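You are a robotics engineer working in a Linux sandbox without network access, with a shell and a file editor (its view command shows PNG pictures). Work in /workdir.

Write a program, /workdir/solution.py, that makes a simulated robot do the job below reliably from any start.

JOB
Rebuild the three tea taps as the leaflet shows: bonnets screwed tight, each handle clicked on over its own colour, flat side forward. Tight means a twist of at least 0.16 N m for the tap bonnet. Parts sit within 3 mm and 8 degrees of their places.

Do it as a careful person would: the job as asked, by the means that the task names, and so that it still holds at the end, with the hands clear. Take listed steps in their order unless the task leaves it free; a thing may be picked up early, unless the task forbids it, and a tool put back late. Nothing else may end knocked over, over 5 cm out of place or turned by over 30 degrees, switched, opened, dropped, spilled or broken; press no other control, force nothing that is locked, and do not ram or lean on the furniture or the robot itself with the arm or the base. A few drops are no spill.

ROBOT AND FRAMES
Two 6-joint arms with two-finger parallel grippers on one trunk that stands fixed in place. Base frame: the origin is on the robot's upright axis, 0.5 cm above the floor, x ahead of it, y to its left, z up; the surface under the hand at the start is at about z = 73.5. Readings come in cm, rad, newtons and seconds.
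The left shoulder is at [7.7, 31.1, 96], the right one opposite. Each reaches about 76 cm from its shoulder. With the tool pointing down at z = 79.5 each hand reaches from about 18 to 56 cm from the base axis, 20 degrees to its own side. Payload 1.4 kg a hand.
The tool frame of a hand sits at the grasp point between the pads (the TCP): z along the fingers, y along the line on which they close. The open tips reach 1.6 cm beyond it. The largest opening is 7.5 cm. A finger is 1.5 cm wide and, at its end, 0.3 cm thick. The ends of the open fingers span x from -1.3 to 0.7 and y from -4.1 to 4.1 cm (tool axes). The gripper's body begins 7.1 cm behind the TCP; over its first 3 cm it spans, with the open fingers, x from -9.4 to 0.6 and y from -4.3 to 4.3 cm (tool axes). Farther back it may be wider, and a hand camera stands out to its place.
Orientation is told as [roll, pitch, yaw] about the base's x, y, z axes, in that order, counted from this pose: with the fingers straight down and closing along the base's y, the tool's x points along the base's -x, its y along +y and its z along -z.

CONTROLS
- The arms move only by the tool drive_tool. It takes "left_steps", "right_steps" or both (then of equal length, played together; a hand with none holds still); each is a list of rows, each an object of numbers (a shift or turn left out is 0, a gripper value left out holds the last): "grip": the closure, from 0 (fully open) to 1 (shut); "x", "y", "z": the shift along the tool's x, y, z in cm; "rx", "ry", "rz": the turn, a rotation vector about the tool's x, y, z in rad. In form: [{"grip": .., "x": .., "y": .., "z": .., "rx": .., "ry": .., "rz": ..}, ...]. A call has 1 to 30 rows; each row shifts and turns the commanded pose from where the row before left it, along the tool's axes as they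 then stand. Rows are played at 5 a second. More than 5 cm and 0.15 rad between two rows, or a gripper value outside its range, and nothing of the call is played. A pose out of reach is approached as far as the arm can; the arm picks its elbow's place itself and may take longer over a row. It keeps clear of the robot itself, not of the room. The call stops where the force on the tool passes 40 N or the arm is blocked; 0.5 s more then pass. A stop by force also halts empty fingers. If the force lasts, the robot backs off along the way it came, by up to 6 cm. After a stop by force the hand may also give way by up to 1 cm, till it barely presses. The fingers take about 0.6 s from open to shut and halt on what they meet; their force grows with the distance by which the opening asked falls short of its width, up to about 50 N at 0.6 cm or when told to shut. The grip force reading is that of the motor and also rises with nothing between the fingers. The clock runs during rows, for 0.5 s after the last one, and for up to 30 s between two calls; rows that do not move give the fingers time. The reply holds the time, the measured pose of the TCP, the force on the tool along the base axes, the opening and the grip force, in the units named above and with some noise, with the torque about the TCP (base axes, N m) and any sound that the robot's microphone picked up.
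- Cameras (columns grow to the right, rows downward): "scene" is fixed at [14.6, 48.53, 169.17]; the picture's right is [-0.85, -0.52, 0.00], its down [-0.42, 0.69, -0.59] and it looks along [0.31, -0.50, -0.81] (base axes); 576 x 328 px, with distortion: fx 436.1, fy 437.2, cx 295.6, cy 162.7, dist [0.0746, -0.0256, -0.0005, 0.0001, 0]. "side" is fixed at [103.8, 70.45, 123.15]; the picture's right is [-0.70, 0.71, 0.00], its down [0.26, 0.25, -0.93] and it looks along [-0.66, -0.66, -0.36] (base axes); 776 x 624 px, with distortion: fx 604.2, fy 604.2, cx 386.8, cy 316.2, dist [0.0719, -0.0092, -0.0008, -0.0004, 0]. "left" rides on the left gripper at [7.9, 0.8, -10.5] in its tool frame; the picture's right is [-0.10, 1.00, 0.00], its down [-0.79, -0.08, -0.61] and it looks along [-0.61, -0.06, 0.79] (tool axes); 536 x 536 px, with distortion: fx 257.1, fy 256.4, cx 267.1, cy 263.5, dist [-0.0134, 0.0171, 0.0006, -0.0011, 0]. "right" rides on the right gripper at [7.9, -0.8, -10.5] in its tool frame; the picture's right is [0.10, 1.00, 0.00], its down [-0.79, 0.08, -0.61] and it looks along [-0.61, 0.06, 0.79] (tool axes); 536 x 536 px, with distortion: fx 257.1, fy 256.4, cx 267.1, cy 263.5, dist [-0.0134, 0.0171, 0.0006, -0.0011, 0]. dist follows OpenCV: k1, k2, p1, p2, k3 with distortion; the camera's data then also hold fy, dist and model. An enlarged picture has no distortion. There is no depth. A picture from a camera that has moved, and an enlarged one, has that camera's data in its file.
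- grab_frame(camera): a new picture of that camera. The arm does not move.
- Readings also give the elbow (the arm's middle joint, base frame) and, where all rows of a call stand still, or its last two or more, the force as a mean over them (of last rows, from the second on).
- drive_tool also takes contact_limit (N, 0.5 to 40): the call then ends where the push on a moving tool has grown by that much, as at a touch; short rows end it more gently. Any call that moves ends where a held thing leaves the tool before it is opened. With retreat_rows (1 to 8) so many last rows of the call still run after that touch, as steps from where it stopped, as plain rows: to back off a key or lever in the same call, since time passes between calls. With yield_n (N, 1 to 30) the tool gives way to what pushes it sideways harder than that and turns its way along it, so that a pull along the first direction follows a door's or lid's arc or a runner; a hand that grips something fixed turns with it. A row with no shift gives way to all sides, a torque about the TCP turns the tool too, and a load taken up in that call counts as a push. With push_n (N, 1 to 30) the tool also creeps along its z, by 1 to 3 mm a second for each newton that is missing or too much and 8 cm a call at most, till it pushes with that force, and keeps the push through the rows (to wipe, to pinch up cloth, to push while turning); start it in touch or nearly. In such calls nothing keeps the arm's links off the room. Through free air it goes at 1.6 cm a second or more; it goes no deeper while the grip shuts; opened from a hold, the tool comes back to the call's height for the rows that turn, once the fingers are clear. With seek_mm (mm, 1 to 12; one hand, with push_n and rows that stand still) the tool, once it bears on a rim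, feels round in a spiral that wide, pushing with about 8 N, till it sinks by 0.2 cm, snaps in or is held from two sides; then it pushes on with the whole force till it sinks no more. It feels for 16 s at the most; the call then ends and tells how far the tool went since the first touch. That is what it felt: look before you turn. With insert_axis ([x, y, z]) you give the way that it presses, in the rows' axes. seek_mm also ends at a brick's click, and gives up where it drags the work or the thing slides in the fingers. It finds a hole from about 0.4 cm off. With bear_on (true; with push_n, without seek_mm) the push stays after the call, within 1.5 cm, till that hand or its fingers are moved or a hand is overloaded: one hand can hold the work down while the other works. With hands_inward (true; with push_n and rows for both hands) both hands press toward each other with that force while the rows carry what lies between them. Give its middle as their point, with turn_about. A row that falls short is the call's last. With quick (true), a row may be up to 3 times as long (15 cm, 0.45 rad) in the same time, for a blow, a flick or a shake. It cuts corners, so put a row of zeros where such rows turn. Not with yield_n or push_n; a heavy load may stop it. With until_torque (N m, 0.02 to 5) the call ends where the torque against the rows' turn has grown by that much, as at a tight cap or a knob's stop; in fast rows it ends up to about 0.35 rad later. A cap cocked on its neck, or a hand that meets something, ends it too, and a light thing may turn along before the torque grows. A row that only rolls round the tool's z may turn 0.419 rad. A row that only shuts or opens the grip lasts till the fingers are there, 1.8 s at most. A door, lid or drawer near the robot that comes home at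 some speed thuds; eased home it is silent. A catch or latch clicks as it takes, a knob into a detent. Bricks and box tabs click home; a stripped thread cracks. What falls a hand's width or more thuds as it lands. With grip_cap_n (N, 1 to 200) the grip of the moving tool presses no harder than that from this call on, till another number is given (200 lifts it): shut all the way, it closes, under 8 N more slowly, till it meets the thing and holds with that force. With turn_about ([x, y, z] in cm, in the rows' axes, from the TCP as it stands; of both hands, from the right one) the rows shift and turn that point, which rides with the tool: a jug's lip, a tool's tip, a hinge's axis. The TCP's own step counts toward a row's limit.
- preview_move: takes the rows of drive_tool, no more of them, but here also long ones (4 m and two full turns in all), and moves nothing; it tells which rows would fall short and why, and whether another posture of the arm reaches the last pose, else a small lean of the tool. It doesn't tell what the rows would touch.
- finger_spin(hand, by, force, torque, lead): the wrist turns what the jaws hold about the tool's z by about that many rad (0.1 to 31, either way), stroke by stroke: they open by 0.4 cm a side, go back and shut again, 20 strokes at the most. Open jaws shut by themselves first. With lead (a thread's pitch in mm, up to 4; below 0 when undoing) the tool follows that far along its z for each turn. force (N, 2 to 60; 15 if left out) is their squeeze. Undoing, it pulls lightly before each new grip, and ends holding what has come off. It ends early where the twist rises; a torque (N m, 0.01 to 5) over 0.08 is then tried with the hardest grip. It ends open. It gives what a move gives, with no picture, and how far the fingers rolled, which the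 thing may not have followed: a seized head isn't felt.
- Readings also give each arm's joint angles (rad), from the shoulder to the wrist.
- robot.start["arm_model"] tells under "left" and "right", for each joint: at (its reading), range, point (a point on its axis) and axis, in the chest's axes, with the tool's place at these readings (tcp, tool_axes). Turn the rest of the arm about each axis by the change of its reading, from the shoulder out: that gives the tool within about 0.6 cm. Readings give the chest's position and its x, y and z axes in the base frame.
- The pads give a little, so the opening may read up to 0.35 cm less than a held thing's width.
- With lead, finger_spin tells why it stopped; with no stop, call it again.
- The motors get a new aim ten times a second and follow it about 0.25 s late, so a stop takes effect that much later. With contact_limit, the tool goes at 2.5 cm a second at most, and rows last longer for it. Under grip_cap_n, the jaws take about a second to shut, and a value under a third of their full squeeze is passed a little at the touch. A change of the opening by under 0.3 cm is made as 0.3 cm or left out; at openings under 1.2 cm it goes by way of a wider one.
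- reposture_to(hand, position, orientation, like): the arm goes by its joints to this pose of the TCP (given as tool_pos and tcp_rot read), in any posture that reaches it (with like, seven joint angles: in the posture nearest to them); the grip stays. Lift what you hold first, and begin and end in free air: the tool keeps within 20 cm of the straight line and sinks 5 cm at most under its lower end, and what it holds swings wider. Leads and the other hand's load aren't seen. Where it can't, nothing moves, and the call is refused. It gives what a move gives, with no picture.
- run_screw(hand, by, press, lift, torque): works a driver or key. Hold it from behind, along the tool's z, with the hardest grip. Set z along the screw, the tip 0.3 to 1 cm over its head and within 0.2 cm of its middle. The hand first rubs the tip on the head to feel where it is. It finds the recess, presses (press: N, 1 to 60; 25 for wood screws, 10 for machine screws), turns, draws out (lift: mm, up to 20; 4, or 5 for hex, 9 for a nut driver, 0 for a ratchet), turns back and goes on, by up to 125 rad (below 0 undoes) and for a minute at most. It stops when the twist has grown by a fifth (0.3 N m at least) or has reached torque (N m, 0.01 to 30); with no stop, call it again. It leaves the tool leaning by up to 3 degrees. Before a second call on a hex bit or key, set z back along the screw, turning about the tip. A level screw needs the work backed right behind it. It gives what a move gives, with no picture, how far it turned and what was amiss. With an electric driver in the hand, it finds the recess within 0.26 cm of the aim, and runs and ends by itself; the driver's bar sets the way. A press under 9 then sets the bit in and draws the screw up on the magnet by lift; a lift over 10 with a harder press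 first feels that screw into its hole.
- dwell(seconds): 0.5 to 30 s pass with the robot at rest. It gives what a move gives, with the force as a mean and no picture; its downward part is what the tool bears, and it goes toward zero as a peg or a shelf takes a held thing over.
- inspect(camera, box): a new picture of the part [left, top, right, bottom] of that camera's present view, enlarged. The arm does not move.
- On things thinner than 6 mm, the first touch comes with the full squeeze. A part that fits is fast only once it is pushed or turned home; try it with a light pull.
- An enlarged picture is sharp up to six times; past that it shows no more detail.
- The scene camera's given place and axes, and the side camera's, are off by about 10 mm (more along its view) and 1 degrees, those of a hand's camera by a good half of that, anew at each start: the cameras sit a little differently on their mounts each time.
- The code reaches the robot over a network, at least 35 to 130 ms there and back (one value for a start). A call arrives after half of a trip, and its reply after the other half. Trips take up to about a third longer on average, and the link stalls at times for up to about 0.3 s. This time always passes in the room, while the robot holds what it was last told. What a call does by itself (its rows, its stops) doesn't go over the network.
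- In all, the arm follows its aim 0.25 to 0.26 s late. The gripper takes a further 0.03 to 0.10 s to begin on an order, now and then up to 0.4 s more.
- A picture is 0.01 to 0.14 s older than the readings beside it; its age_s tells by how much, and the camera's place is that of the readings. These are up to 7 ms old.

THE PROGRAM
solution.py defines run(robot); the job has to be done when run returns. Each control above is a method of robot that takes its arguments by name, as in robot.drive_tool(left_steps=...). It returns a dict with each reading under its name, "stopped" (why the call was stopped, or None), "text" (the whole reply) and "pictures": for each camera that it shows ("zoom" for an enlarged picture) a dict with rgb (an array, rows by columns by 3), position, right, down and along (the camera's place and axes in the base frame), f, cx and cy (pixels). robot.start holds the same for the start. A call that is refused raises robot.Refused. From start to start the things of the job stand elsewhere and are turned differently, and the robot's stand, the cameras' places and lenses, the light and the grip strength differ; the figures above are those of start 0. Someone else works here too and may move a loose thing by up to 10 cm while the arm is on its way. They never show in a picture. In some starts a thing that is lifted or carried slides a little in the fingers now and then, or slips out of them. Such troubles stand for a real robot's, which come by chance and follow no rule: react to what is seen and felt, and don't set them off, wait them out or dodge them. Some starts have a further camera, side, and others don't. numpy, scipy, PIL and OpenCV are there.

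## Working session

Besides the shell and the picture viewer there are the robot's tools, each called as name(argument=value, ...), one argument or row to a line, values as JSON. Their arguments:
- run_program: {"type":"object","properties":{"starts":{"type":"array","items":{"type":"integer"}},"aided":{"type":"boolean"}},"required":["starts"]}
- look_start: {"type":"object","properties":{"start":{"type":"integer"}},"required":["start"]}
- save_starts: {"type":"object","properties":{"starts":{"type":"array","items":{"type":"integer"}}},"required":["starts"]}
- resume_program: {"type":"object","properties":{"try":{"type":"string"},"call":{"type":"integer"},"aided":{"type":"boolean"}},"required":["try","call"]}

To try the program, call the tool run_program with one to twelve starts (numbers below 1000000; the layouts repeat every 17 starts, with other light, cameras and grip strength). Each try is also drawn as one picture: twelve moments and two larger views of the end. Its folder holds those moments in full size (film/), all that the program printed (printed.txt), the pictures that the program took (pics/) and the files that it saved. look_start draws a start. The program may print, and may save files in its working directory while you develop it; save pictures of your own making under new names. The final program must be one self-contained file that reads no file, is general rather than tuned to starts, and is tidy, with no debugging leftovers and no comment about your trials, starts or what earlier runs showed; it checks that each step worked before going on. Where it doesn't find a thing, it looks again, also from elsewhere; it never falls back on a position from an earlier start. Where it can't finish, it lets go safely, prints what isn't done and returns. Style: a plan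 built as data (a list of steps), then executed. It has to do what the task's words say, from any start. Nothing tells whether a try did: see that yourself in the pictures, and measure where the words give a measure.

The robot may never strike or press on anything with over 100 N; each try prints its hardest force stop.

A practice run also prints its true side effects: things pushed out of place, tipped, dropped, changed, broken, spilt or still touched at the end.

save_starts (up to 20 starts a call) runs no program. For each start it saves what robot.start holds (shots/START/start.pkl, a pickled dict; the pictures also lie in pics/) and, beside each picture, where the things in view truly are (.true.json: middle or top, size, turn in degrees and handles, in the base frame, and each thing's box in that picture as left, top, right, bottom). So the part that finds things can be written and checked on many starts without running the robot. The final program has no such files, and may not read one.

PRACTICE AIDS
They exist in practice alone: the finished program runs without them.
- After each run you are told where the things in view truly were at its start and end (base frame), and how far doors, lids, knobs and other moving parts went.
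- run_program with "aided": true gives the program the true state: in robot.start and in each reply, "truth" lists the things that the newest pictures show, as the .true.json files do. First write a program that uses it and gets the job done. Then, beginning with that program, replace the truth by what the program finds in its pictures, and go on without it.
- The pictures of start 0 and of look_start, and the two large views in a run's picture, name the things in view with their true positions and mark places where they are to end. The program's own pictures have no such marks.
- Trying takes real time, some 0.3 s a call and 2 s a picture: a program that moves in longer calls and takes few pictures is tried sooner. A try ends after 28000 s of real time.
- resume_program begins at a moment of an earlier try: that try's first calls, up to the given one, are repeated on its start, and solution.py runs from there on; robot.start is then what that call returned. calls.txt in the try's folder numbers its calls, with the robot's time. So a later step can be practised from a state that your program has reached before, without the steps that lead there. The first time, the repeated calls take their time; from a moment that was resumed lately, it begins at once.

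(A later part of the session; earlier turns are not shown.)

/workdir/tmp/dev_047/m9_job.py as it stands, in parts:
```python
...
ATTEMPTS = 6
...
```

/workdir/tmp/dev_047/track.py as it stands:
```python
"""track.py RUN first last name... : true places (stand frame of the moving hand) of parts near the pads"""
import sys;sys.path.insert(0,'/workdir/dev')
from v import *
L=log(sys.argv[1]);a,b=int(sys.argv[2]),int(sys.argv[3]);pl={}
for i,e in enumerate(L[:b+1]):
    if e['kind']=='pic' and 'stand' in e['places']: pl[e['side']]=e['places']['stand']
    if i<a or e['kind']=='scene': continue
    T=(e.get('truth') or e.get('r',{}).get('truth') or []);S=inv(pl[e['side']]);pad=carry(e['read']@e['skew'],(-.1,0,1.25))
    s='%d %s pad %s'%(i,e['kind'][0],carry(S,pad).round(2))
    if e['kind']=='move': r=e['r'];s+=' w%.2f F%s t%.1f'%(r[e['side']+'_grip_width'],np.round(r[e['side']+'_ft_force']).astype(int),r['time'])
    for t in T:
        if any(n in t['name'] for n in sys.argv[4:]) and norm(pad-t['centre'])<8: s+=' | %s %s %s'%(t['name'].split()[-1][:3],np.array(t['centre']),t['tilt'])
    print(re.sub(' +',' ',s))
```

run_program(
  starts=[396,397,398,399,400,401,402,403,404,405,406,407],
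  aided=true,
)

```text
start 396: the program ran to its end; ended at 1668 s after 1422 calls; force stops 0; side effects: none; picture: runs/053_start396/film.png
truly, at the start (base frame, cm): rubber seat plug middle [47.6, 31.9, 75.6], turned -85.0 degrees; white stem middle [53.5, 32.4, 76.2], turned -85.0 degrees; steel spring middle [59.5, 33.0, 75.6], turned -85.0 degrees; rubber seat plug middle [48.1, 26.4, 75.6], turned -85.0 degrees; white stem middle [54.0, 27.0, 76.2], turned -85.0 degrees; steel spring middle [60.0, 27.5, 75.6], turned -85.0 degrees; rubber seat plug middle [48.6, 20.9, 75.6], turned -85.0 degrees; white stem middle [54.6, 21.5, 76.2], turned -85.0 degrees; steel spring middle [60.5, 22.1, 75.6], turned -85.0 degrees; tap bonnet middle [42.3, -24.4, 75.7], turned -100.0 degrees; red tap handle middle [50.7, -31.4, 77.4], turned -100.0 degrees; tap bonnet middle [41.4, -29.8, 75.7], turned -100.0 degrees; yellow tap handle middle [49.8, -36.8, 77.4], turned -100.0 degrees; tap bonnet middle [40.5, -35.2, 75.7], turned -100.0 degrees; green tap handle middle [51.7, -26.0, 77.4], turned -100.0 degrees; kitchen roll middle [55.3, 48.6, 84.9], turned -87.0 degrees
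truly, at the end (base frame, cm): rubber seat plug middle [48.2, 7.6, 81.4], turned -117.0 degrees; white stem middle [48.8, -1.9, 84.0], turned -127.0 degrees; steel spring middle [48.3, 7.5, 83.7], turned -106.0 degrees; rubber seat plug middle [48.8, -2.0, 81.4], turned -116.0 degrees; white stem middle [49.3, -11.3, 84.0], turned -124.0 degrees; rubber seat plug middle [49.3, -11.4, 81.4], turned -106.0 degrees; white stem middle [48.2, 7.5, 84.0], turned -104.0 degrees; tap bonnet middle [48.2, 7.6, 83.7], turned -91.0 degrees; red tap handle middle [48.2, 7.6, 88.4], turned -86.0 degrees; tap bonnet middle [48.8, -1.9, 83.7], turned -98.0 degrees; yellow tap handle middle [48.8, -1.9, 88.4], turned -87.0 degrees; tap bonnet middle [49.3, -11.4, 83.7], turned -78.0 degrees; green tap handle middle [49.3, -11.4, 88.4], turned -87.0 degrees; blue peg board middle [46.3, -30.7, 74.3], turned -100.0 degrees; kitchen roll middle [55.3, 48.6, 84.9], turned -87.0 degrees; blue drain board middle [54.0, 27.0, 74.0], turned -85.0 degrees

start 397: the program ran to its end; ended at 1793 s after 1481 calls; force stops 0; side effects: none; picture: runs/053_start397/film.png
truly, at the start (base frame, cm): rubber seat plug middle [38.6, 32.7, 76.2], turned -70.0 degrees; white stem middle [44.3, 34.7, 76.9], turned -70.0 degrees; steel spring middle [49.9, 36.7, 76.2], turned -70.0 degrees; rubber seat plug middle [40.4, 27.5, 76.2], turned -70.0 degrees; white stem middle [46.1, 29.5, 76.9], turned -70.0 degrees; steel spring middle [51.7, 31.5, 76.2], turned -70.0 degrees; rubber seat plug middle [42.3, 22.3, 76.2], turned -70.0 degrees; white stem middle [47.9, 24.3, 76.9], turned -70.0 degrees; steel spring middle [53.6, 26.4, 76.2], turned -70.0 degrees; tap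 bonnet middle [44.8, -21.1, 76.3], turned -93.0 degrees; red tap handle middle [54.0, -27.0, 78.0], turned -93.0 degrees; tap bonnet middle [44.5, -26.6, 76.3], turned -93.0 degrees; yellow tap handle middle [53.8, -32.5, 78.0], turned -93.0 degrees; tap bonnet middle [44.3, -32.1, 76.3], turned -93.0 degrees; green tap handle middle [54.3, -21.5, 78.0], turned -93.0 degrees; blue drain board middle [46.1, 29.5, 74.6], turned -70.0 degrees
truly, at the end (base frame, cm): rubber seat plug middle [48.1, 9.4, 82.0], turned -106.0 degrees; white stem middle [48.1, 9.4, 84.7], turned -110.0 degrees; steel spring middle [48.2, 9.4, 84.3], turned -137.0 degrees; rubber seat plug middle [48.6, -0.1, 82.0], turned -98.0 degrees; white stem middle [48.6, 0.0, 84.7], turned -108.0 degrees; steel spring middle [48.6, -0.1, 84.3], turned -149.0 degrees; rubber seat plug middle [49.1, -9.6, 82.0], turned -92.0 degrees; white stem middle [49.1, -9.6, 84.7], turned -104.0 degrees; steel spring middle [49.1, -9.6, 84.3], turned -128.0 degrees; tap bonnet middle [48.1, 9.4, 84.3], turned -85.0 degrees; red tap handle middle [49.6, -26.2, 75.6], turned -106.0 degrees; tap bonnet middle [48.6, -0.1, 84.4], turned -85.0 degrees; yellow tap handle middle [48.6, -0.1, 89.1], turned -87.0 degrees; tap bonnet middle [49.1, -9.6, 84.4], turned -63.0 degrees; green tap handle middle [49.1, -9.6, 89.1], turned -87.0 degrees; blue drain board middle [46.1, 29.5, 74.6], turned -70.0 degrees
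Giving up on a step: the handle is not where it was
Not done: fit red handle
Not done: click red handle

start 398: the program ran to its end; ended at 1810 s after 1586 calls; force stops 0; side effects: none; picture: runs/053_start398/film.png
truly, at the start (base frame, cm): rubber seat plug middle [34.0, 33.2, 77.0], turned -86.0 degrees; white stem middle [40.0, 33.6, 77.6], turned -86.0 degrees; steel spring middle [45.9, 34.1, 77.0], turned -86.0 degrees; rubber seat plug middle [34.4, 27.7, 77.0], turned -86.0 degrees; white stem middle [40.4, 28.2, 77.6], turned -86.0 degrees; steel spring middle [46.3, 28.6, 77.0], turned -86.0 degrees; rubber seat plug middle [34.8, 22.2, 77.0], turned -86.0 degrees; white stem middle [40.8, 22.7, 77.6], turned -86.0 degrees; steel spring middle [46.7, 23.1, 77.0], turned -86.0 degrees; tap bonnet middle [51.5, -17.7, 77.1], turned -82.0 degrees; red tap handle middle [61.7, -21.8, 78.8], turned -82.0 degrees; tap bonnet middle [52.3, -23.2, 77.1], turned -82.0 degrees; yellow tap handle middle [62.5, -27.3, 78.8], turned -82.0 degrees; tap bonnet middle [53.1, -28.6, 77.1], turned -82.0 degrees; green tap handle middle [60.9, -16.4, 78.8], turned -82.0 degrees; blue drain board middle [40.4, 28.2, 75.4], turned -86.0 degrees
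truly, at the end (base frame, cm): rubber seat plug middle [52.5, 1.6, 82.8], turned 177.0 degrees; white stem middle [51.7, 11.1, 85.4], turned -102.0 degrees; steel spring middle [51.7, 11.1, 85.1], turned -144.0 degrees; rubber seat plug middle [51.8, 11.0, 82.8], turned -100.0 degrees; white stem middle [52.5, 1.6, 85.4], turned -126.0 degrees; steel spring middle [52.5, 1.6, 85.1], turned -114.0 degrees; rubber seat plug middle [53.3, -7.9, 82.8], turned -124.0 degrees; white stem middle [53.4, -7.9, 85.4], turned -68.0 degrees; steel spring middle [53.3, -8.0, 85.1], turned -105.0 degrees; tap bonnet middle [53.3, -7.9, 85.1], turned -79.0 degrees; red tap handle middle [51.7, 11.0, 89.9], turned -85.0 degrees; tap bonnet middle [52.5, 1.6, 85.1], turned -63.0 degrees; yellow tap handle middle [52.5, 1.6, 89.9], turned -84.0 degrees; tap bonnet middle [51.7, 11.0, 85.1], turned -48.0 degrees; green tap handle middle [53.3, -7.9, 89.9], turned -86.0 degrees; blue drain board middle [40.3, 28.2, 75.4], turned -86.0 degrees

start 399: the program ran to its end; ended at 1836 s after 1606 calls; force stops 0; side effects: none; picture: runs/053_start399/film.png
truly, at the start (base frame, cm): rubber seat plug middle [41.1, 36.0, 75.8], turned -106.0 degrees; white stem middle [46.8, 34.4, 76.4], turned -106.0 degrees; steel spring middle [52.6, 32.7, 75.8], turned -106.0 degrees; rubber seat plug middle [39.5, 30.8, 75.8], turned -106.0 degrees; white stem middle [45.3, 29.1, 76.4], turned -106.0 degrees; steel spring middle [51.0, 27.4, 75.8], turned -106.0 degrees; rubber seat plug middle [38.0, 25.5, 75.8], turned -106.0 degrees; white stem middle [43.7, 23.8, 76.4], turned -106.0 degrees; steel spring middle [49.5, 22.1, 75.8], turned -106.0 degrees; tap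 bonnet middle [55.1, -19.9, 75.9], turned -79.0 degrees; red tap handle middle [65.5, -23.5, 77.6], turned -79.0 degrees; tap bonnet middle [56.2, -25.3, 75.9], turned -79.0 degrees; yellow tap handle middle [66.6, -28.8, 77.6], turned -79.0 degrees; tap bonnet middle [57.3, -30.7, 75.9], turned -79.0 degrees; green tap handle middle [64.4, -18.1, 77.6], turned -79.0 degrees; blue drain board middle [45.3, 29.1, 74.2], turned -106.0 degrees
truly, at the end (base frame, cm): rubber seat plug middle [48.9, -1.2, 81.6], turned -165.0 degrees; white stem middle [49.5, -10.7, 84.2], turned 178.0 degrees; steel spring middle [48.3, 8.2, 83.9], turned -116.0 degrees; rubber seat plug middle [48.3, 8.3, 81.6], turned -131.0 degrees; white stem middle [48.9, -1.2, 84.2], turned -156.0 degrees; steel spring middle [49.5, -10.8, 83.9], turned -156.0 degrees; rubber seat plug middle [49.5, -10.7, 81.6], turned -147.0 degrees; white stem middle [48.3, 8.3, 84.2], turned -139.0 degrees; steel spring middle [49.0, -1.3, 83.9], turned -137.0 degrees; tap bonnet middle [49.5, -10.7, 83.9], turned -66.0 degrees; red tap handle middle [48.3, 8.2, 88.7], turned -86.0 degrees; tap bonnet middle [48.3, 8.2, 83.9], turned -39.0 degrees; yellow tap handle middle [48.9, -1.2, 88.7], turned -87.0 degrees; tap bonnet middle [48.9, -1.2, 83.9], turned -35.0 degrees; green tap handle middle [49.5, -10.7, 88.7], turned -87.0 degrees; blue drain board middle [45.3, 29.1, 74.2], turned -106.0 degrees

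start 400: the program ran to its end; ended at 2410 s after 1803 calls; force stops 0; side effects: none; picture: runs/053_start400/film.png
truly, at the start (base frame, cm): rubber seat plug middle [39.2, 31.4, 76.6], turned -89.0 degrees; white stem middle [45.2, 31.6, 77.2], turned -89.0 degrees; steel spring middle [51.2, 31.7, 76.6], turned -89.0 degrees; rubber seat plug middle [39.3, 25.9, 76.6], turned -89.0 degrees; white stem middle [45.3, 26.1, 77.2], turned -89.0 degrees; steel spring middle [51.3, 26.2, 76.6], turned -89.0 degrees; rubber seat plug middle [39.5, 20.4, 76.6], turned -89.0 degrees; white stem middle [45.5, 20.6, 77.2], turned -89.0 degrees; steel spring middle [51.4, 20.7, 76.6], turned -89.0 degrees; tap bonnet middle [53.0, -23.0, 76.7], turned -96.0 degrees; red tap handle middle [61.8, -29.5, 78.4], turned -96.0 degrees; tap bonnet middle [52.4, -28.5, 76.7], turned -96.0 degrees; yellow tap handle middle [61.3, -35.0, 78.4], turned -96.0 degrees; tap bonnet middle [51.8, -34.0, 76.7], turned -96.0 degrees; green tap handle middle [62.4, -24.0, 78.4], turned -96.0 degrees; kitchen roll middle [57.8, 49.1, 85.9], turned -88.0 degrees
truly, at the end (base frame, cm): rubber seat plug middle [49.8, 8.3, 82.4], turned -118.0 degrees; white stem middle [49.8, 8.3, 85.0], turned -119.0 degrees; steel spring middle [50.0, 8.3, 84.7], turned -108.0 degrees; rubber seat plug middle [50.2, -1.3, 82.4], turned -104.0 degrees; white stem middle [30.5, -13.8, 75.1], turned -137.0 degrees; steel spring middle [30.4, -13.6, 75.1], turned 29.0 degrees; rubber seat plug middle [50.6, -10.8, 82.4], turned -119.0 degrees; white stem middle [50.6, -10.8, 85.0], turned -85.0 degrees; steel spring middle [50.6, -10.7, 84.7], turned -117.0 degrees; tap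 bonnet middle [52.9, -23.0, 76.7], turned -96.0 degrees; red tap handle middle [49.9, 8.2, 89.4], turned -87.0 degrees; tap bonnet middle [49.9, 8.2, 84.7], turned -36.0 degrees; yellow tap handle middle [61.2, -35.0, 78.4], turned -96.0 degrees; tap bonnet middle [50.6, -10.8, 84.7], turned -51.0 degrees; green tap handle middle [50.6, -10.8, 89.4], turned -88.0 degrees; blue drain board middle [45.3, 26.1, 75.0], turned -89.0 degrees
Giving up on a step: the stem needs another grip
Not done: fit yellow spring
Not done: fit yellow bonnet
Not done: tighten yellow bonnet
Not done: fit yellow handle
Not done: click yellow handle

start 401: the program ran to its end; ended at 1908 s after 1559 calls; force stops 0; side effects: none; picture: runs/053_start401/film.png
truly, at the start (base frame, cm): rubber seat plug middle [52.2, 29.7, 76.0], turned -102.0 degrees; white stem middle [58.0, 28.5, 76.6], turned -102.0 degrees; steel spring middle [63.9, 27.3, 76.0], turned -102.0 degrees; rubber seat plug middle [51.1, 24.3, 76.0], turned -102.0 degrees; white stem middle [56.9, 23.1, 76.6], turned -102.0 degrees; steel spring middle [62.8, 21.9, 76.0], turned -102.0 degrees; rubber seat plug middle [50.0, 18.9, 76.0], turned -102.0 degrees; white stem middle [55.8, 17.7, 76.6], turned -102.0 degrees; steel spring middle [61.7, 16.6, 76.0], turned -102.0 degrees; tap bonnet middle [42.5, -26.3, 76.1], turned -115.0 degrees; red tap handle middle [48.7, -35.4, 77.8], turned -115.0 degrees; tap bonnet middle [40.1, -31.3, 76.1], turned -115.0 degrees; yellow tap handle middle [46.4, -40.3, 77.8], turned -115.0 degrees; tap bonnet middle [37.8, -36.3, 76.1], turned -115.0 degrees; green tap handle middle [51.1, -30.4, 77.8], turned -115.0 degrees; blue peg board middle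 [44.6, -33.5, 74.7], turned -115.0 degrees
truly, at the end (base frame, cm): rubber seat plug middle [50.5, -13.1, 81.8], turned -152.0 degrees; white stem middle [50.5, -13.2, 84.4], turned -152.0 degrees; steel spring middle [51.3, 5.9, 84.1], turned -111.0 degrees; rubber seat plug middle [50.9, -3.6, 81.8], turned -142.0 degrees; white stem middle [50.9, -3.7, 84.4], turned -130.0 degrees; steel spring middle [50.5, -13.2, 84.1], turned -143.0 degrees; rubber seat plug middle [51.3, 5.9, 81.8], turned -122.0 degrees; white stem middle [51.3, 5.8, 84.4], turned -125.0 degrees; tap bonnet middle [51.3, 5.9, 84.1], turned -107.0 degrees; red tap handle middle [51.3, 5.9, 88.8], turned -92.0 degrees; tap bonnet middle [50.9, -3.6, 84.1], turned -103.0 degrees; yellow tap handle middle [50.9, -3.6, 88.8], turned -93.0 degrees; tap bonnet middle [50.5, -13.1, 84.1], turned -82.0 degrees; green tap handle middle [50.5, -13.1, 88.8], turned -93.0 degrees; blue peg board middle [44.6, -33.5, 74.7], turned -115.0 degrees; kitchen roll middle [62.6, 45.9, 85.3], turned -93.0 degrees

start 402: the program ran to its end; ended at 1760 s after 1500 calls; force stops 0; side effects: none; picture: runs/053_start402/film.png
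truly, at the start (base frame, cm): rubber seat plug middle [54.9, 26.5, 75.6], turned -97.0 degrees; white stem middle [60.9, 25.8, 76.3], turned -97.0 degrees; steel spring middle [66.9, 25.1, 75.6], turned -97.0 degrees; rubber seat plug middle [54.3, 21.0, 75.6], turned -97.0 degrees; white stem middle [60.3, 20.3, 76.3], turned -97.0 degrees; steel spring middle [66.2, 19.6, 75.6], turned -97.0 degrees; rubber seat plug middle [53.7, 15.6, 75.6], turned -97.0 degrees; white stem middle [59.6, 14.9, 76.3], turned -97.0 degrees; steel spring middle [65.6, 14.2, 75.6], turned -97.0 degrees; tap bonnet middle [41.5, -29.1, 75.7], turned -113.0 degrees; red tap handle middle [48.1, -37.9, 77.4], turned -113.0 degrees; tap bonnet middle [39.4, -34.2, 75.7], turned -113.0 degrees; yellow tap handle middle [46.0, -42.9, 77.4], turned -113.0 degrees; tap bonnet middle [37.2, -39.2, 75.7], turned -113.0 degrees; green tap handle middle [50.3, -32.8, 77.4], turned -113.0 degrees; blue peg board middle [44.0, -36.1, 74.3], turned -113.0 degrees
truly, at the end (base frame, cm): rubber seat plug middle [49.5, -15.7, 81.4], turned -139.0 degrees; white stem middle [49.6, -15.7, 84.1], turned -144.0 degrees; steel spring middle [49.6, -15.6, 83.7], turned -143.0 degrees; rubber seat plug middle [50.3, -6.2, 81.4], turned -124.0 degrees; white stem middle [50.3, -6.2, 84.1], turned -124.0 degrees; steel spring middle [50.2, -6.2, 83.7], turned -143.0 degrees; rubber seat plug middle [51.0, 3.3, 81.4], turned -113.0 degrees; white stem middle [51.0, 3.3, 84.1], turned -115.0 degrees; steel spring middle [50.9, 3.3, 83.7], turned -124.0 degrees; tap bonnet middle [51.0, 3.3, 83.8], turned -91.0 degrees; red tap handle middle [51.0, 3.3, 88.5], turned -94.0 degrees; tap bonnet middle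 [50.3, -6.2, 83.7], turned -94.0 degrees; yellow tap handle middle [50.3, -6.2, 88.5], turned -94.0 degrees; tap bonnet middle [49.6, -15.7, 83.7], turned -91.0 degrees; green tap handle middle [49.6, -15.7, 88.5], turned -95.0 degrees; blue peg board middle [43.9, -36.1, 74.3], turned -113.0 degrees

start 403: the program ran to its end; ended at 1620 s after 1471 calls; force stops 0; side effects: none; picture: runs/053_start403/film.png
truly, at the start (base frame, cm): rubber seat plug middle [53.2, 30.0, 76.5], turned -73.0 degrees; white stem middle [58.9, 31.8, 77.1], turned -73.0 degrees; steel spring middle [64.7, 33.6, 76.5], turned -73.0 degrees; rubber seat plug middle [54.9, 24.8, 76.5], turned -73.0 degrees; white stem middle [60.6, 26.6, 77.1], turned -73.0 degrees; steel spring middle [66.3, 28.4, 76.5], turned -73.0 degrees; rubber seat plug middle [56.5, 19.5, 76.5], turned -73.0 degrees; white stem middle [62.2, 21.3, 77.1], turned -73.0 degrees; steel spring middle [68.0, 23.1, 76.5], turned -73.0 degrees; tap bonnet middle [37.6, -25.7, 76.6], turned -89.0 degrees; red tap handle middle [47.2, -31.1, 78.3], turned -89.0 degrees; tap bonnet middle [37.7, -31.2, 76.6], turned -89.0 degrees; yellow tap handle middle [47.2, -36.6, 78.3], turned -89.0 degrees; tap bonnet middle [37.7, -36.7, 76.6], turned -89.0 degrees; green tap handle middle [47.1, -25.6, 78.3], turned -89.0 degrees; kitchen roll middle [58.8, 47.5, 85.8], turned -89.0 degrees
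truly, at the end (base frame, cm): rubber seat plug middle [50.5, -2.7, 82.3], turned -119.0 degrees; white stem middle [50.4, -2.7, 84.9], turned -131.0 degrees; steel spring middle [50.5, -2.7, 84.6], turned -119.0 degrees; rubber seat plug middle [50.7, -12.2, 82.3], turned -110.0 degrees; white stem middle [50.7, -12.2, 84.9], turned -129.0 degrees; steel spring middle [50.7, -12.2, 84.6], turned -119.0 degrees; white stem middle [50.3, 6.7, 84.9], turned -99.0 degrees; steel spring middle [50.3, 6.8, 84.6], turned -109.0 degrees; tap bonnet middle [50.3, 6.8, 84.6], turned -118.0 degrees; red tap handle middle [50.3, 6.8, 89.3], turned -88.0 degrees; tap bonnet middle [50.5, -2.7, 84.6], turned -100.0 degrees; yellow tap handle middle [50.5, -2.7, 89.3], turned -89.0 degrees; tap bonnet middle [50.7, -12.2, 84.6], turned -49.0 degrees; green tap handle middle [50.7, -12.2, 89.3], turned -89.0 degrees; blue peg board middle [42.6, -31.1, 75.2], turned -89.0 degrees; kitchen roll middle [58.8, 47.5, 85.8], turned -89.0 degrees

start 404: the program ran to its end; ended at 1820 s after 1609 calls; force stops 0; side effects: none; picture: runs/053_start404/film.png
truly, at the start (base frame, cm): rubber seat plug middle [47.9, 24.7, 77.0], turned -61.0 degrees; white stem middle [53.2, 27.6, 77.6], turned -61.0 degrees; steel spring middle [58.4, 30.5, 77.0], turned -61.0 degrees; rubber seat plug middle [50.6, 19.9, 77.0], turned -61.0 degrees; white stem middle [55.9, 22.8, 77.6], turned -61.0 degrees; steel spring middle [61.1, 25.7, 77.0], turned -61.0 degrees; rubber seat plug middle [53.3, 15.1, 77.0], turned -61.0 degrees; white stem middle [58.5, 18.0, 77.6], turned -61.0 degrees; steel spring middle [63.8, 20.9, 77.0], turned -61.0 degrees; tap bonnet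 middle [52.0, -22.4, 77.1], turned -89.0 degrees; red tap handle middle [61.7, -27.7, 78.8], turned -89.0 degrees; tap bonnet middle [52.2, -27.9, 77.1], turned -89.0 degrees; yellow tap handle middle [61.8, -33.2, 78.8], turned -89.0 degrees; tap bonnet middle [52.3, -33.4, 77.1], turned -89.0 degrees; green tap handle middle [61.5, -22.2, 78.8], turned -89.0 degrees; kitchen roll middle [62.4, 45.3, 86.3], turned -91.0 degrees
truly, at the end (base frame, cm): rubber seat plug middle [52.1, 5.0, 82.8], turned -81.0 degrees; white stem middle [52.0, -4.5, 85.4], turned -101.0 degrees; steel spring middle [51.8, -14.0, 85.1], turned -122.0 degrees; rubber seat plug middle [51.9, -4.5, 82.8], turned -81.0 degrees; white stem middle [51.8, -14.1, 85.4], turned -103.0 degrees; steel spring middle [51.9, -4.5, 85.1], turned -121.0 degrees; rubber seat plug middle [51.8, -14.0, 82.8], turned -92.0 degrees; white stem middle [52.1, 5.0, 85.4], turned -74.0 degrees; steel spring middle [52.1, 5.0, 85.1], turned -111.0 degrees; tap bonnet middle [51.7, -14.0, 85.1], turned -75.0 degrees; red tap handle middle [52.1, 5.0, 89.8], turned -91.0 degrees; tap bonnet middle [51.9, -4.5, 85.1], turned -92.0 degrees; yellow tap handle middle [51.9, -4.5, 89.8], turned -91.0 degrees; tap bonnet middle [52.1, 5.0, 85.1], turned -41.0 degrees; green tap handle middle [51.7, -14.0, 89.8], turned -91.0 degrees; kitchen roll middle [62.4, 45.3, 86.3], turned -91.0 degrees

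start 405: the program ran to its end; ended at 1629 s after 1467 calls; force stops 0; side effects: none; picture: runs/053_start405/film.png
truly, at the start (base frame, cm): rubber seat plug middle [40.7, 32.8, 76.6], turned -47.0 degrees; white stem middle [45.1, 36.9, 77.2], turned -47.0 degrees; steel spring middle [49.5, 41.0, 76.6], turned -47.0 degrees; rubber seat plug middle [44.4, 28.8, 76.6], turned -47.0 degrees; white stem middle [48.8, 32.9, 77.2], turned -47.0 degrees; steel spring middle [53.2, 36.9, 76.6], turned -47.0 degrees; rubber seat plug middle [48.2, 24.7, 76.6], turned -47.0 degrees; white stem middle [52.6, 28.8, 77.2], turned -47.0 degrees; steel spring middle [57.0, 32.9, 76.6], turned -47.0 degrees; tap bonnet middle [50.2, -17.7, 76.7], turned -100.0 degrees; red tap handle middle [58.7, -24.7, 78.4], turned -100.0 degrees; tap bonnet middle [49.3, -23.1, 76.7], turned -100.0 degrees; yellow tap handle middle [57.8, -30.1, 78.4], turned -100.0 degrees; tap bonnet middle [48.4, -28.5, 76.7], turned -100.0 degrees; green tap handle middle [59.6, -19.3, 78.4], turned -100.0 degrees; kitchen roll middle [55.6, 54.0, 85.9], turned -84.0 degrees
truly, at the end (base frame, cm): rubber seat plug middle [50.5, 12.7, 82.4], turned -74.0 degrees; white stem middle [50.5, 12.7, 85.0], turned -83.0 degrees; steel spring middle [50.5, 12.7, 84.7], turned -124.0 degrees; rubber seat plug middle [51.5, 3.3, 82.4], turned -73.0 degrees; white stem middle [51.5, 3.3, 85.0], turned -84.0 degrees; steel spring middle [52.6, -6.2, 84.7], turned -100.0 degrees; rubber seat plug middle [52.5, -6.2, 82.4], turned -73.0 degrees; white stem middle [52.5, -6.2, 85.0], turned -89.0 degrees; steel spring middle [51.5, 3.2, 84.7], turned -124.0 degrees; tap bonnet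 middle [50.5, 12.7, 84.7], turned -81.0 degrees; red tap handle middle [50.5, 12.7, 89.4], turned -84.0 degrees; tap bonnet middle [52.5, -6.2, 84.7], turned -82.0 degrees; yellow tap handle middle [51.5, 3.3, 89.4], turned -84.0 degrees; tap bonnet middle [51.5, 3.3, 84.7], turned -84.0 degrees; green tap handle middle [52.5, -6.2, 89.4], turned -85.0 degrees; blue drain board middle [48.8, 32.9, 75.0], turned -47.0 degrees

start 406: the program ran to its end; ended at 1643 s after 1493 calls; force stops 0; side effects: none; picture: runs/053_start406/film.png
truly, at the start (base frame, cm): rubber seat plug middle [50.6, 37.0, 75.7], turned -117.0 degrees; white stem middle [55.9, 34.2, 76.3], turned -117.0 degrees; steel spring middle [61.3, 31.5, 75.7], turned -117.0 degrees; rubber seat plug middle [48.1, 32.1, 75.7], turned -117.0 degrees; white stem middle [53.4, 29.3, 76.3], turned -117.0 degrees; steel spring middle [58.7, 26.6, 75.7], turned -117.0 degrees; rubber seat plug middle [45.6, 27.2, 75.7], turned -117.0 degrees; white stem middle [50.9, 24.5, 76.3], turned -117.0 degrees; steel spring middle [56.2, 21.7, 75.7], turned -117.0 degrees; tap bonnet middle [55.4, -23.4, 75.8], turned -93.0 degrees; red tap handle middle [64.7, -29.3, 77.5], turned -93.0 degrees; tap bonnet middle [55.2, -28.9, 75.8], turned -93.0 degrees; yellow tap handle middle [64.4, -34.8, 77.5], turned -93.0 degrees; tap bonnet middle [55.0, -34.4, 75.8], turned -93.0 degrees; green tap handle middle [64.9, -23.8, 77.5], turned -93.0 degrees; kitchen roll middle [56.7, 49.9, 85.0], turned -86.0 degrees
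truly, at the end (base frame, cm): rubber seat plug middle [50.8, -10.1, 81.5], turned 162.0 degrees; white stem middle [49.7, 8.9, 84.1], turned -179.0 degrees; steel spring middle [49.6, 8.9, 83.8], turned -117.0 degrees; rubber seat plug middle [50.3, -0.6, 81.5], turned -153.0 degrees; white stem middle [50.9, -10.1, 84.1], turned -167.0 degrees; steel spring middle [50.9, -10.1, 83.8], turned -153.0 degrees; rubber seat plug middle [49.7, 8.9, 81.5], turned -137.0 degrees; white stem middle [50.2, -0.6, 84.1], turned -147.0 degrees; steel spring middle [50.2, -0.5, 83.8], turned -147.0 degrees; tap bonnet middle [50.8, -10.1, 83.8], turned -76.0 degrees; red tap handle middle [49.7, 8.9, 88.5], turned -86.0 degrees; tap bonnet middle [49.7, 8.9, 83.8], turned -46.0 degrees; yellow tap handle middle [50.3, -0.6, 88.5], turned -87.0 degrees; tap bonnet middle [50.3, -0.6, 83.8], turned -31.0 degrees; green tap handle middle [50.8, -10.1, 88.5], turned -87.0 degrees; kitchen roll middle [56.7, 49.9, 85.0], turned -86.0 degrees

start 407: the program ran to its end; ended at 2885 s after 2311 calls; force stops 0; side effects: none; picture: runs/053_start407/film.png
truly, at the start (base frame, cm): rubber seat plug middle [49.3, 36.0, 75.7], turned -99.0 degrees; white stem middle [55.2, 35.1, 76.3], turned -99.0 degrees; steel spring middle [61.1, 34.2, 75.7], turned -99.0 degrees; rubber seat plug middle [48.4, 30.6, 75.7], turned -99.0 degrees; white stem middle [54.4, 29.7, 76.3], turned -99.0 degrees; steel spring middle [60.3, 28.8, 75.7], turned -99.0 degrees; rubber seat plug middle [47.6, 25.1, 75.7], turned -99.0 degrees; white stem middle [53.5, 24.2, 76.3], turned -99.0 degrees; steel spring middle [59.5, 23.3, 75.7], turned -99.0 degrees; tap bonnet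 middle [46.0, -23.0, 75.8], turned -83.0 degrees; red tap handle middle [56.1, -27.3, 77.5], turned -83.0 degrees; tap bonnet middle [46.7, -28.5, 75.8], turned -83.0 degrees; yellow tap handle middle [56.8, -32.8, 77.5], turned -83.0 degrees; tap bonnet middle [47.4, -34.0, 75.8], turned -83.0 degrees; green tap handle middle [55.4, -21.9, 77.5], turned -83.0 degrees; kitchen roll middle [58.3, 50.9, 85.0], turned -87.0 degrees
truly, at the end (base frame, cm): rubber seat plug middle [52.1, -9.0, 81.5], turned -165.0 degrees; white stem middle [52.1, -9.1, 84.1], turned -153.0 degrees; steel spring middle [48.1, 11.0, 75.0], turned 109.0 degrees; rubber seat plug middle [51.7, 0.4, 81.5], turned -134.0 degrees; white stem middle [51.7, 0.4, 84.1], turned 166.0 degrees; steel spring middle [52.1, -9.1, 83.8], turned -148.0 degrees; rubber seat plug middle [51.1, 9.9, 81.5], turned -117.0 degrees; white stem middle [51.1, 9.8, 84.1], turned -123.0 degrees; steel spring middle [51.5, 0.5, 83.8], turned -52.0 degrees; tap bonnet middle [45.9, -23.0, 75.8], turned -83.0 degrees; red tap handle middle [56.1, -27.3, 77.5], turned -83.0 degrees; tap bonnet middle [52.1, -9.0, 83.8], turned -27.0 degrees; yellow tap handle middle [51.6, 0.5, 88.6], turned -87.0 degrees; tap bonnet middle [51.6, 0.5, 83.8], turned -17.0 degrees; green tap handle middle [52.1, -9.0, 88.6], turned -87.0 degrees; blue peg board middle [51.6, -27.9, 74.4], turned -83.0 degrees
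Giving up on a step: no stem for the red tap is to be found
Not done: fit red spring
Not done: fit red bonnet
Not done: tighten red bonnet
Not done: fit red handle
Not done: click red handle
```

```bash
cd /workdir; python3 dev/rec.py '053_*' 900
```

```text
== 396
== 397
1192 fit handle r: <1205 handle slipped out fingers> ?han [1@1222 .58 82° FALSE] l13/188/4.2 <1229 handle not where> ?han [1@1243 .58 82° FALSE] l13/188/4.2 <1251 handle not where> ?han [1@1265 .58 82° FALSE] l13/188/4.2 <1272 handle not where> ?han [1@1286 .58 82° FALSE] l13/188/4.2 <1293 handle not where> ?han [1@1307 .58 82° FALSE] l13/188/4.8 <1314 handle not where>
== 398
== 399
== 400
504 fit spring y: thud574 <578 a part did not stay> ?ste [1@595 .69 96°] r4/-97/4.8 <608 fingers missed stem> r4/-97/4.7 <628 fingers missed stem> l4/123/4.8 <643 stem not where> ?ste [1@663 .76 98°] r4/-102/6.0 LAY1.7/99/0 r4/73/1.9 <713 fingers missed stem> r4/63/1.2 <726 stem needs another grip>
== 401
== 402
== 403
== 404
== 405
== 406
== 407
457 fit spring y: <544 spring has moved fingers> LAY1.0/0/0 l6/33/0.4 <620 spring has moved fingers> LAY1.7/90/0 <635 spring did not stay where laid> ?spr [1@649 .49 92°] l8/28/0.7 <667 a part did not stay> ?ste [2@688 .45 111°] [6@704 .46 94°] [11@724 .65 97°] r4/-72/18. r4/-82/15. LAY1.6/99/0 r4/68/1.0
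979 fit spring r: <1181 a part did not stay> ?ste <1626 no stem for to be found> <1632 no stem for to be found> <1638 no stem for to be found> <1644 no stem for to be found> <1650 no stem for to be found>
1665 fit bonnet y: [72@1626 .28 96° FALSE] now10.31/19° <1722 bonnet askew> r11/28/0.4
```

```bash
cd /workdir; f(){ awk -v a=$2 -v b=$3 '{for(i=2;i<=4;i++) if($i ~ /^[0-9]+$/ && $i>100){n=$i;break}} n>=a&&n<=b' runs/$1/out.txt | grep -v "servo\|REGAIN\|steer\| lower" | sed 's/  */ /g' | cut -c1-175; }; f 053_start397 1205 1229; echo; f 053_start400 560 578 | grep -v look; f 053_start400 590 645| grep -v look;  f 053_start400 690 726| grep -v look; python3 dev/v.py 053_start397 1222 1223 1229 053_start400 596 643 700 725 726 -h 280
```

```text
TROUBLE 1205 the handle slipped out of the fingers
STEP 19 call 1206 fit handle red attempt 1
 SEARCH handle [ 0.02 9.61 15.87]
 look 1217 stand 0.63 510 shift [-0.17 0.25 -0.6 ] [-0.18 0.71 -0.78]
 examine 1218 handle stand 0.07 308 moved [ 0.15 -0.14 0.27] [ 2.41 2.94 -7.6 ] alt 0 TRUE [54.2, -21.5, 78.0] tilt 0 yaw -93.0 d [-6.1 30. 11.2]
 look 1221 stand 0.63 513 shift [0.02 0. 0.02] [-0.08 0. -0.06]
 SCAN 1222 0.58 82 [-9.7 29.6 -2.4]
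 examine 1223 handle stand 0.56 187 moved [ 0.23 -0.04 -0.23] [ -0.77 -10.9 4.01] alt 0 TRUE [54.2, -21.5, 78.0] tilt 0 yaw -93.0 d [-9.4 29.6 -2.6]
 EASIEST left 13 -177 -180 inf
 look 1226 stand 0.62 696 shift [ 0.01 -0.15 0.62] [ 0.29 -0.38 1.51]
 look 1228 stand 0.60 709 shift [-0.03 -0.05 -0.01] [-0.05 0.1 0.06]
 examine 1229 handle stand 0.17 340 moved [-1.5 0.2 0.27] [ 1.61 0.36 -1.63] alt 1 TRUE [54.2, -21.5, 78.0] tilt 0 yaw -93.0 d [-10.9 29.6 -1.8]
TROUBLE 1229 the handle is not where it was

 examine 560 spring left 0.46 74 moved [ 0.05 0.07 -0.19] [-0.39 -1.15 0.01] alt 0 TRUE [50.4, -1.3, 84.6] tilt 0 yaw -129.0 d [ 0.1 -0.3 0.2]
 ease -0.08 [ 0.03 0.06 -0.22] 0.06 2.10
 examine 571 spring left 0.44 102 moved [ 0.02 0.01 -0. ] [ 0.3 -0.55 -0.01] alt 0 TRUE [50.2, -1.3, 84.7] tilt 2 yaw -129.0 d [ 0.1 -0.3 0.1]
 SWAY 572 [ 0.1 0.02 -0.02] 0.07 TRUE [50.3, -1.3, 85.0] tilt 2 yaw -114.0 d [-0. -0.4 0.3]
 !! 574 581.00 None thud
 examine 577 spring stand 0.08 140 moved [-0.01 0.01 -0.29] [-0.4 -0.71 -1.16] alt 0 TRUE [50.5, -10.7, 84.7] tilt 0 yaw -117.0 d [-0.3 9.1 -0.1]
 examine 578 stem stand 0.23 101 moved [-1.09 0.76 -0.24] [-22.86 -29.93 30.5 ] alt 39 TRUE [49.8, 8.3, 85.0] tilt 0 yaw -118.0 d [-0.8 -9.2 0.2]
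TROUBLE 578 a part did not stay in the yellow tap
 examine 591 stem stand 0.38 65 moved [-1.37 -0.13 -0.19] [ 2.38 -38.85 30.86] alt 37 TRUE [50.6, -10.7, 85.0] tilt 0 yaw -85.0 d [-1.7 9.2 -0.2]
 SCAN 595 0.69 96 [ 0.1 0. -0.1]
 examine 596 stem stand 0.69 116 moved [-0.03 -0.01 0.06] [ 0.02 0.01 -0.01] alt 0 TRUE [43.9, 2.8, 75.2] tilt 97 yaw -150.0 d [ 0.1 0. -0. ]
 EASIEST left 4 -177 -180 inf
 EASIEST right 4 -97 -170 4.86
 examine 602 stem stand 0.67 184 moved [-0.03 0.02 0.11] [0.34 0.21 0.02] alt 0 TRUE [43.9, 2.8, 75.2] tilt 97 yaw -150.0 d [-0. 0.2 0.2]
 closed 606 1.43 [0.03 0.02 0.23]
TROUBLE 608 the fingers missed the stem
STEP 11 call 609 fit spring yellow attempt 2
 EASIEST left 4 -177 -180 inf
 EASIEST right 4 -97 -170 4.75
 examine 621 stem stand 0.70 178 moved [-0.51 1.02 -0.11] [0.83 0.3 1.37] alt 0 TRUE [43.4, 3.8, 75.1] tilt 98 yaw -151.0 d [-0.1 0.2 0.2]
 closed 627 0.00 [0.52 0.4 0.75]
TROUBLE 628 the fingers missed the stem
STEP 11 call 629 fit spring yellow attempt 3
 EASIEST left 4 -177 -180 inf
 examine 643 stem stand 0.21 290 moved [ 0.6 1.12 -0.27] [0.97 0.56 0.51] alt 3 TRUE [44.0, 5.4, 75.1] tilt 98 yaw -148.0 d [-0.1 -1.1 -0.1]
TROUBLE 643 the stem is not where it was
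STEP 11 call 644 fit spring yellow attempt 4
 SEARCH stem [-7.56 6.73 0.97]
 examine 699 stem stand 0.75 110 moved [-0.49 0.7 0.22] [-1.82 -0.79 -1.31] alt 0 TRUE [31.3, -15.1, 75.1] tilt 98 yaw -138.0 d [-0.1 -0.2 -0. ]
 EASIEST right 4 73 20 1.99
 examine 706 stem stand 0.65 222 moved [-0.42 0.76 0.11] [ 0.73 0.42 -0.1 ] alt 2 TRUE [31.3, -15.1, 75.1] tilt 98 yaw -138.0 d [-0.2 0.1 -0.3]
 closed 711 1.35 [ 0.01 -0.04 0.19]
TROUBLE 713 the fingers missed the stem
STEP 11 call 714 fit spring yellow attempt 5
 EASIEST right 4 63 20 1.29
 examine 726 stem stand 0.70 184 moved [-0.77 1.36 0.08] [0.41 0.14 0.48] alt 2 TRUE [30.5, -13.8, 75.1] tilt 98 yaw -137.0 d [-0.2 0.1 -0.3]
TROUBLE 726 the stem needs another grip
```

View /workdir/tmp/a.png

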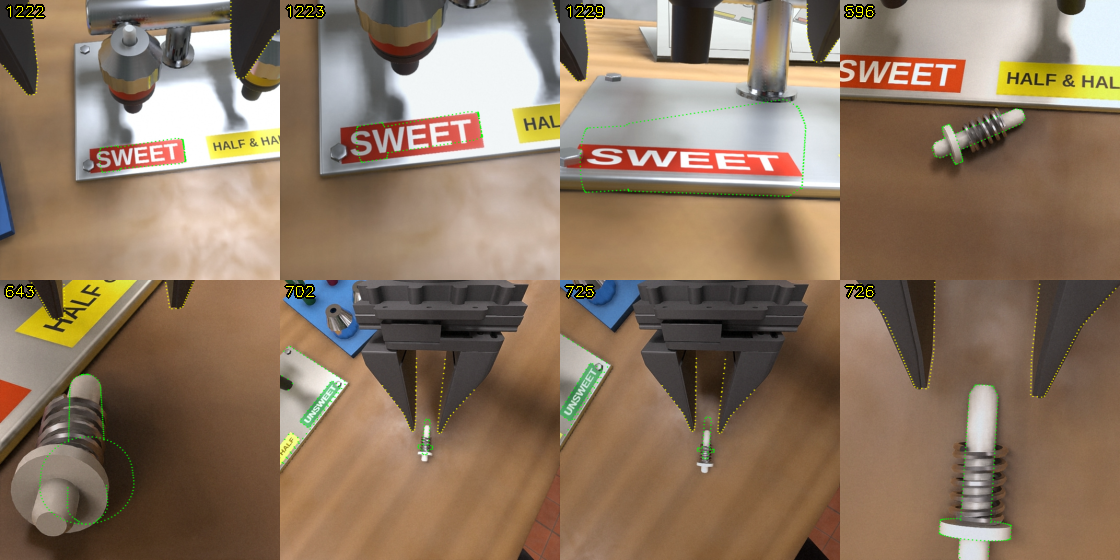

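```bash
cd /workdir
cat > dev/f.sh <<'E'
#!/bin/bash
# f.sh RUN a b: out.txt between these calls
awk -v a=$2 -v b=$3 '{for(i=2;i<=4;i++) if($i ~ /^[0-9]+$/ && $i>130 && $1!="EASIEST" && $1!="NOW"){n=$i;break}} n>=a&&n<=b' /workdir/runs/$1/out.txt | grep -v "servo\|REGAIN\|steer\| lower\|look" | sed 's/  */ /g; s/ yaw [-0-9.]*//; s/examine //' | cut -c1-${4:-150}
E
bash dev/f.sh 053_start407 979 1200 | awk 'NR<16 || /ease|SWAY|TROUBLE|!!|stem|LOWERED/' | tail -45; grep "^mount" runs/053_start407/out.txt
```

```text
STEP 12 call 979 fit spring red attempt 0
 EASIEST left 6 -67 -180 3.18
 EASIEST left 6 -67 -180 3.18
 984 spring stand 0.46 270 moved [ 0.35 0.35 -0.37] [-0.8 2.86 -5.66] alt 0 TRUE [32.7, 4.4, 74.3] tilt 90 d [ 0.5 0.5 -0.2]
 closed 996 1.44 [ 0.27 -0.25 0.32]
 1002 stem stand 0.78 128 moved [0.01 0.01 0.02] [ 0.34 -0.38 0. ] alt 0 TRUE [51.1, 9.9, 84.1] tilt 0 d [ 0.5 -0.2 -0.2]
 NOW [ 0.06 -0.01 9.02] 0 -29
 1003 spring left 0.44 248 moved [ 0.04 -0.03 -0.09] [-4.79 0.74 -0.37] alt 0 TRUE [50.6, 10.8, 90.4] tilt 4 d [ 0.6 -0.5 -0.5]
 1010 spring left 0.43 254 moved [-0.04 0.18 0.09] [ 0.3 2.48 -0.85] alt 0 TRUE [51.3, 10.2, 88.7] tilt 2 d [ 0.5 -0.3 -0.5]
 LOWERED 0 0 10.41
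 1024 spring left 0.42 196 moved [-0.05 -0.04 0.3 ] [-4.49 1.44 -0.45] alt 0 TRUE [51.1, 9.9, 85.0] tilt 3 d [ 0.4 -0.3 -0.2]
 1027 stem stand 0.67 98 moved [-0.06 0. 0.17] [-1.33 -0.11 -0.01] alt 0 TRUE [51.1, 9.9, 84.1] tilt 0 d [ 0.5 -0.2 -0.2]
 NOW [ 0.01 -0.05 9.19] 1 -29
 1028 spring left 0.43 265 moved [0.05 0.05 0.04] [ 1.46 -3.03 -0.42] alt 0 TRUE [51.2, 9.9, 89.9] tilt 3 d [ 0.5 -0.3 -0.2]
 1034 spring left 0.44 251 moved [-0.01 0.02 -0.32] [ 2.95 1.79 -0.76] alt 0 TRUE [51.3, 10.0, 88.1] tilt 5 d [ 0.4 -0.3 -0.5]
 LOWERED 0 0 10.28
 1051 stem stand 0.74 141 moved [-0.05 0.05 -0.11] [1.35 0.03 0.01] alt 0 TRUE [51.0, 10.0, 84.1] tilt 0 d [ 0.6 -0.2 -0.3]
 LOWERED -0.13 0 12.46
 1072 stem stand 0.65 64 moved [ 0.03 -0.02 0.04] [-0.98 -1.23 -0.01] alt 0 TRUE [51.0, 10.0, 84.1] tilt 0 d [ 0.5 -0.1 -0.3]
 LOWERED 0.13 0 10.36
 ease -0.08 [ 0.09 -0.07 0.06] 0.74 3.60
 ease 0.15 [0.1 0.01 0.2 ] 0.35 1.90
 ease 0.02 [-0.03 -0.11 0.16] 1.01 3.40
 ease -0.08 [-0.39 -0.01 -0.08] 0.50 0.10
 ease -0.08 [-0.04 -0.04 -0.03] 0.13 0.90
 SWAY 1165 [ 0.21 -0. -0. ] 0.00 TRUE [51.1, 9.2, 84.3] tilt 20 d [ 0.2 0.8 -0.4]
 ease -0.08 [ 0.05 0.01 -0.04] 0.20 0.60
 SWAY 1175 [-0.06 0.14 -0. ] 0.00 TRUE [51.1, 9.2, 84.3] tilt 20 d [ 0.2 0.7 -0.4]
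 1181 stem stand 0.56 43 moved [0.47 0.13 0.26] [ 5.39 19.92 29.06] alt 15 TRUE [51.1, 9.8, 84.1] tilt 1 d [0.8 0.2 0.2]
TROUBLE 1181 a part did not stay in the red tap
 SEARCH stem [0.03 9.49 9.12]
 1191 stem stand 0.85 27 moved [ 0. -0.1 0.04] [ 0.52 -0.02 -0. ] alt 0 TRUE [51.1, 9.8, 84.1] tilt 1 d [0.1 0. 0.1]
mount left [ 0.4   0.19  0.71 -0.12  0.31 -0.03] 0.84
mount right [-0.47  0.09  0.15  0.43  0.08 -0.13] 0.84
```

```bash
cd /workdir; bash dev/f.sh 053_start407 457 667 120 | awk '/ease|SWAY|TROUBLE|!!|LOWERED|EAS/' | cut -c1-95; python3 dev/track.py 053_start407 1090 1181 stem spring | awk -F'|' '{k=$2 $3; n=split($2,a," "); if(a[n]!=p) print; p=a[n]}' | cut -c1-140; grep -n "def merit" -B3 -A4 dev/m4_vision.py; python3 dev/v.py 053_start407 544 620 1024 1165 1175 1180 1181 1191 -h 250
```

```text
 EASIEST left 8 28 0 0.35
 LOWERED 0 0 10.47
 ease -0.08 [-0.09 0.08 -0.1 ] 0.24 -0.10
 ease -0.08 [-0. 0. -0.05] 0.34 1.10
 SWAY 523 [-0.07 0.01 0.01] 0.05 TRUE [51.6, 0.4, 84.1] tilt 2 d [ 0.2 0.2 -0.1]
 ease -0.08 [-0.1 -0.01 -0.1 ] 0.19 -0.80
 ease -0.08 [-0. -0.01 -0.05] 0.32 0.30
TROUBLE 544 the spring has moved in the fingers
 EASIEST left 6 33 -10 0.43
 LOWERED 0 0 10.47
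 ease -0.08 [ 1.04 -0.28 0.9 ] 2.94 1.00
TROUBLE 620 the spring has moved in the fingers
 !! 629 645.20 stopped in row 29 (left hand): the arm was blocked; the commanded pose is now th
TROUBLE 635 the spring did not stay where it was laid
 EASIEST left 8 28 -40 0.76
TROUBLE 667 a part did not stay in the yellow tap
1090 m pad [ 0.16 10.04 14.86] w1.44 F[ 0 -1 1] t1139.5 | spr [51.3 10.5 88.1] 34 | ste [51. 10. 84.1] 0
1095 m pad [-0.11 10.05 13.48] w1.44 F[0 0 0] t1143.3 | spr [51. 10.5 86.7] 35 | ste [51. 9.7 84.2] 8
1101 m pad [ 0.33 9.95 12.36] w1.44 F[0 0 0] t1147.2 | spr [51.5 10.4 85.6] 34 | ste [51.1 9.4 84.3] 18
1103 m pad [-0.02 9.98 11.51] w1.44 F[ 2 -1 0] t1148.8 | spr [51.1 10.4 84.7] 35 | ste [51.1 9.1 84.4] 24
1107 m pad [-0.02 9.95 11.47] w1.44 F[2 1 2] t1151.8 | spr [51.1 10.4 84.7] 34 | ste [51.1 9.1 84.3] 24
1114 m pad [-0. 10.07 12.58] w1.44 F[-3 -1 -1] t1157.6 | spr [51.1 10.5 85.8] 32 | ste [51.1 9.4 84.3] 14
1133 m pad [-0.07 9.93 11.41] w1.44 F[-2 0 2] t1172.5 | spr [51. 10.4 84.7] 31 | ste [51.4 9.2 84.3] 23
1137 m pad [-0.1 9.87 11.34] w1.44 F[-3 1 3] t1175.6 | spr [51. 10.4 84.6] 30 | ste [51.4 9.2 84.3] 22
1139 m pad [-0.39 10.13 12.63] w1.44 F[-1 0 -1] t1177.7 | spr [50.6 10.6 85.8] 32 | ste [51.1 9.5 84.3] 10
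1152 m pad [-0.07 10.09 13.17] w1.44 F[ 0 0 -1] t1188.8 | spr [51. 10.6 86.4] 34 | ste [51.2 9.6 84.2] 9
1166 m pad [-0.1 9.84 13.67] w1.44 F[-1 0 -1] t1199.9 | spr [50.9 10.3 86.8] 33 | ste [51. 9.6 84.3] 9
1170 m pad [-0.05 9.92 12.8 ] w1.44 F[ 2 -1 -1] t1202.8 | spr [51. 10.3 86. ] 32 | ste [51. 9.4 84.3] 16
1177 m pad [-0.02 9.88 12.05] w2.94 F[ 0 -1 1] t1207.4 | ste [51.1 9.8 84.1] 1
9-    """A shape's pose, the share of its edges that the picture shows there, and how many points they have."""
10-
11-    @property
12:    def merit(self):
13-        return self.support * min(self.count / 60, 1)
14-
15-
16-class View:
--
119-
120-def locate(shape, guess, cov, sight, reach):
121-    """The best fit of a shape whose image may lie up to reach pixels from the guess."""
122:    def merit(fit):
123-        gone = to_twist(inv(guess) @ fit.pose)
124-        return fit.support - 0.015 * np.sqrt(gone @ inv(cov) @ gone)
125-
126-    fits = [refine(shape, guess, cov, sight, start, spacing=6) for start in [guess, *slide(shape, guess, sight, reach)]]
```

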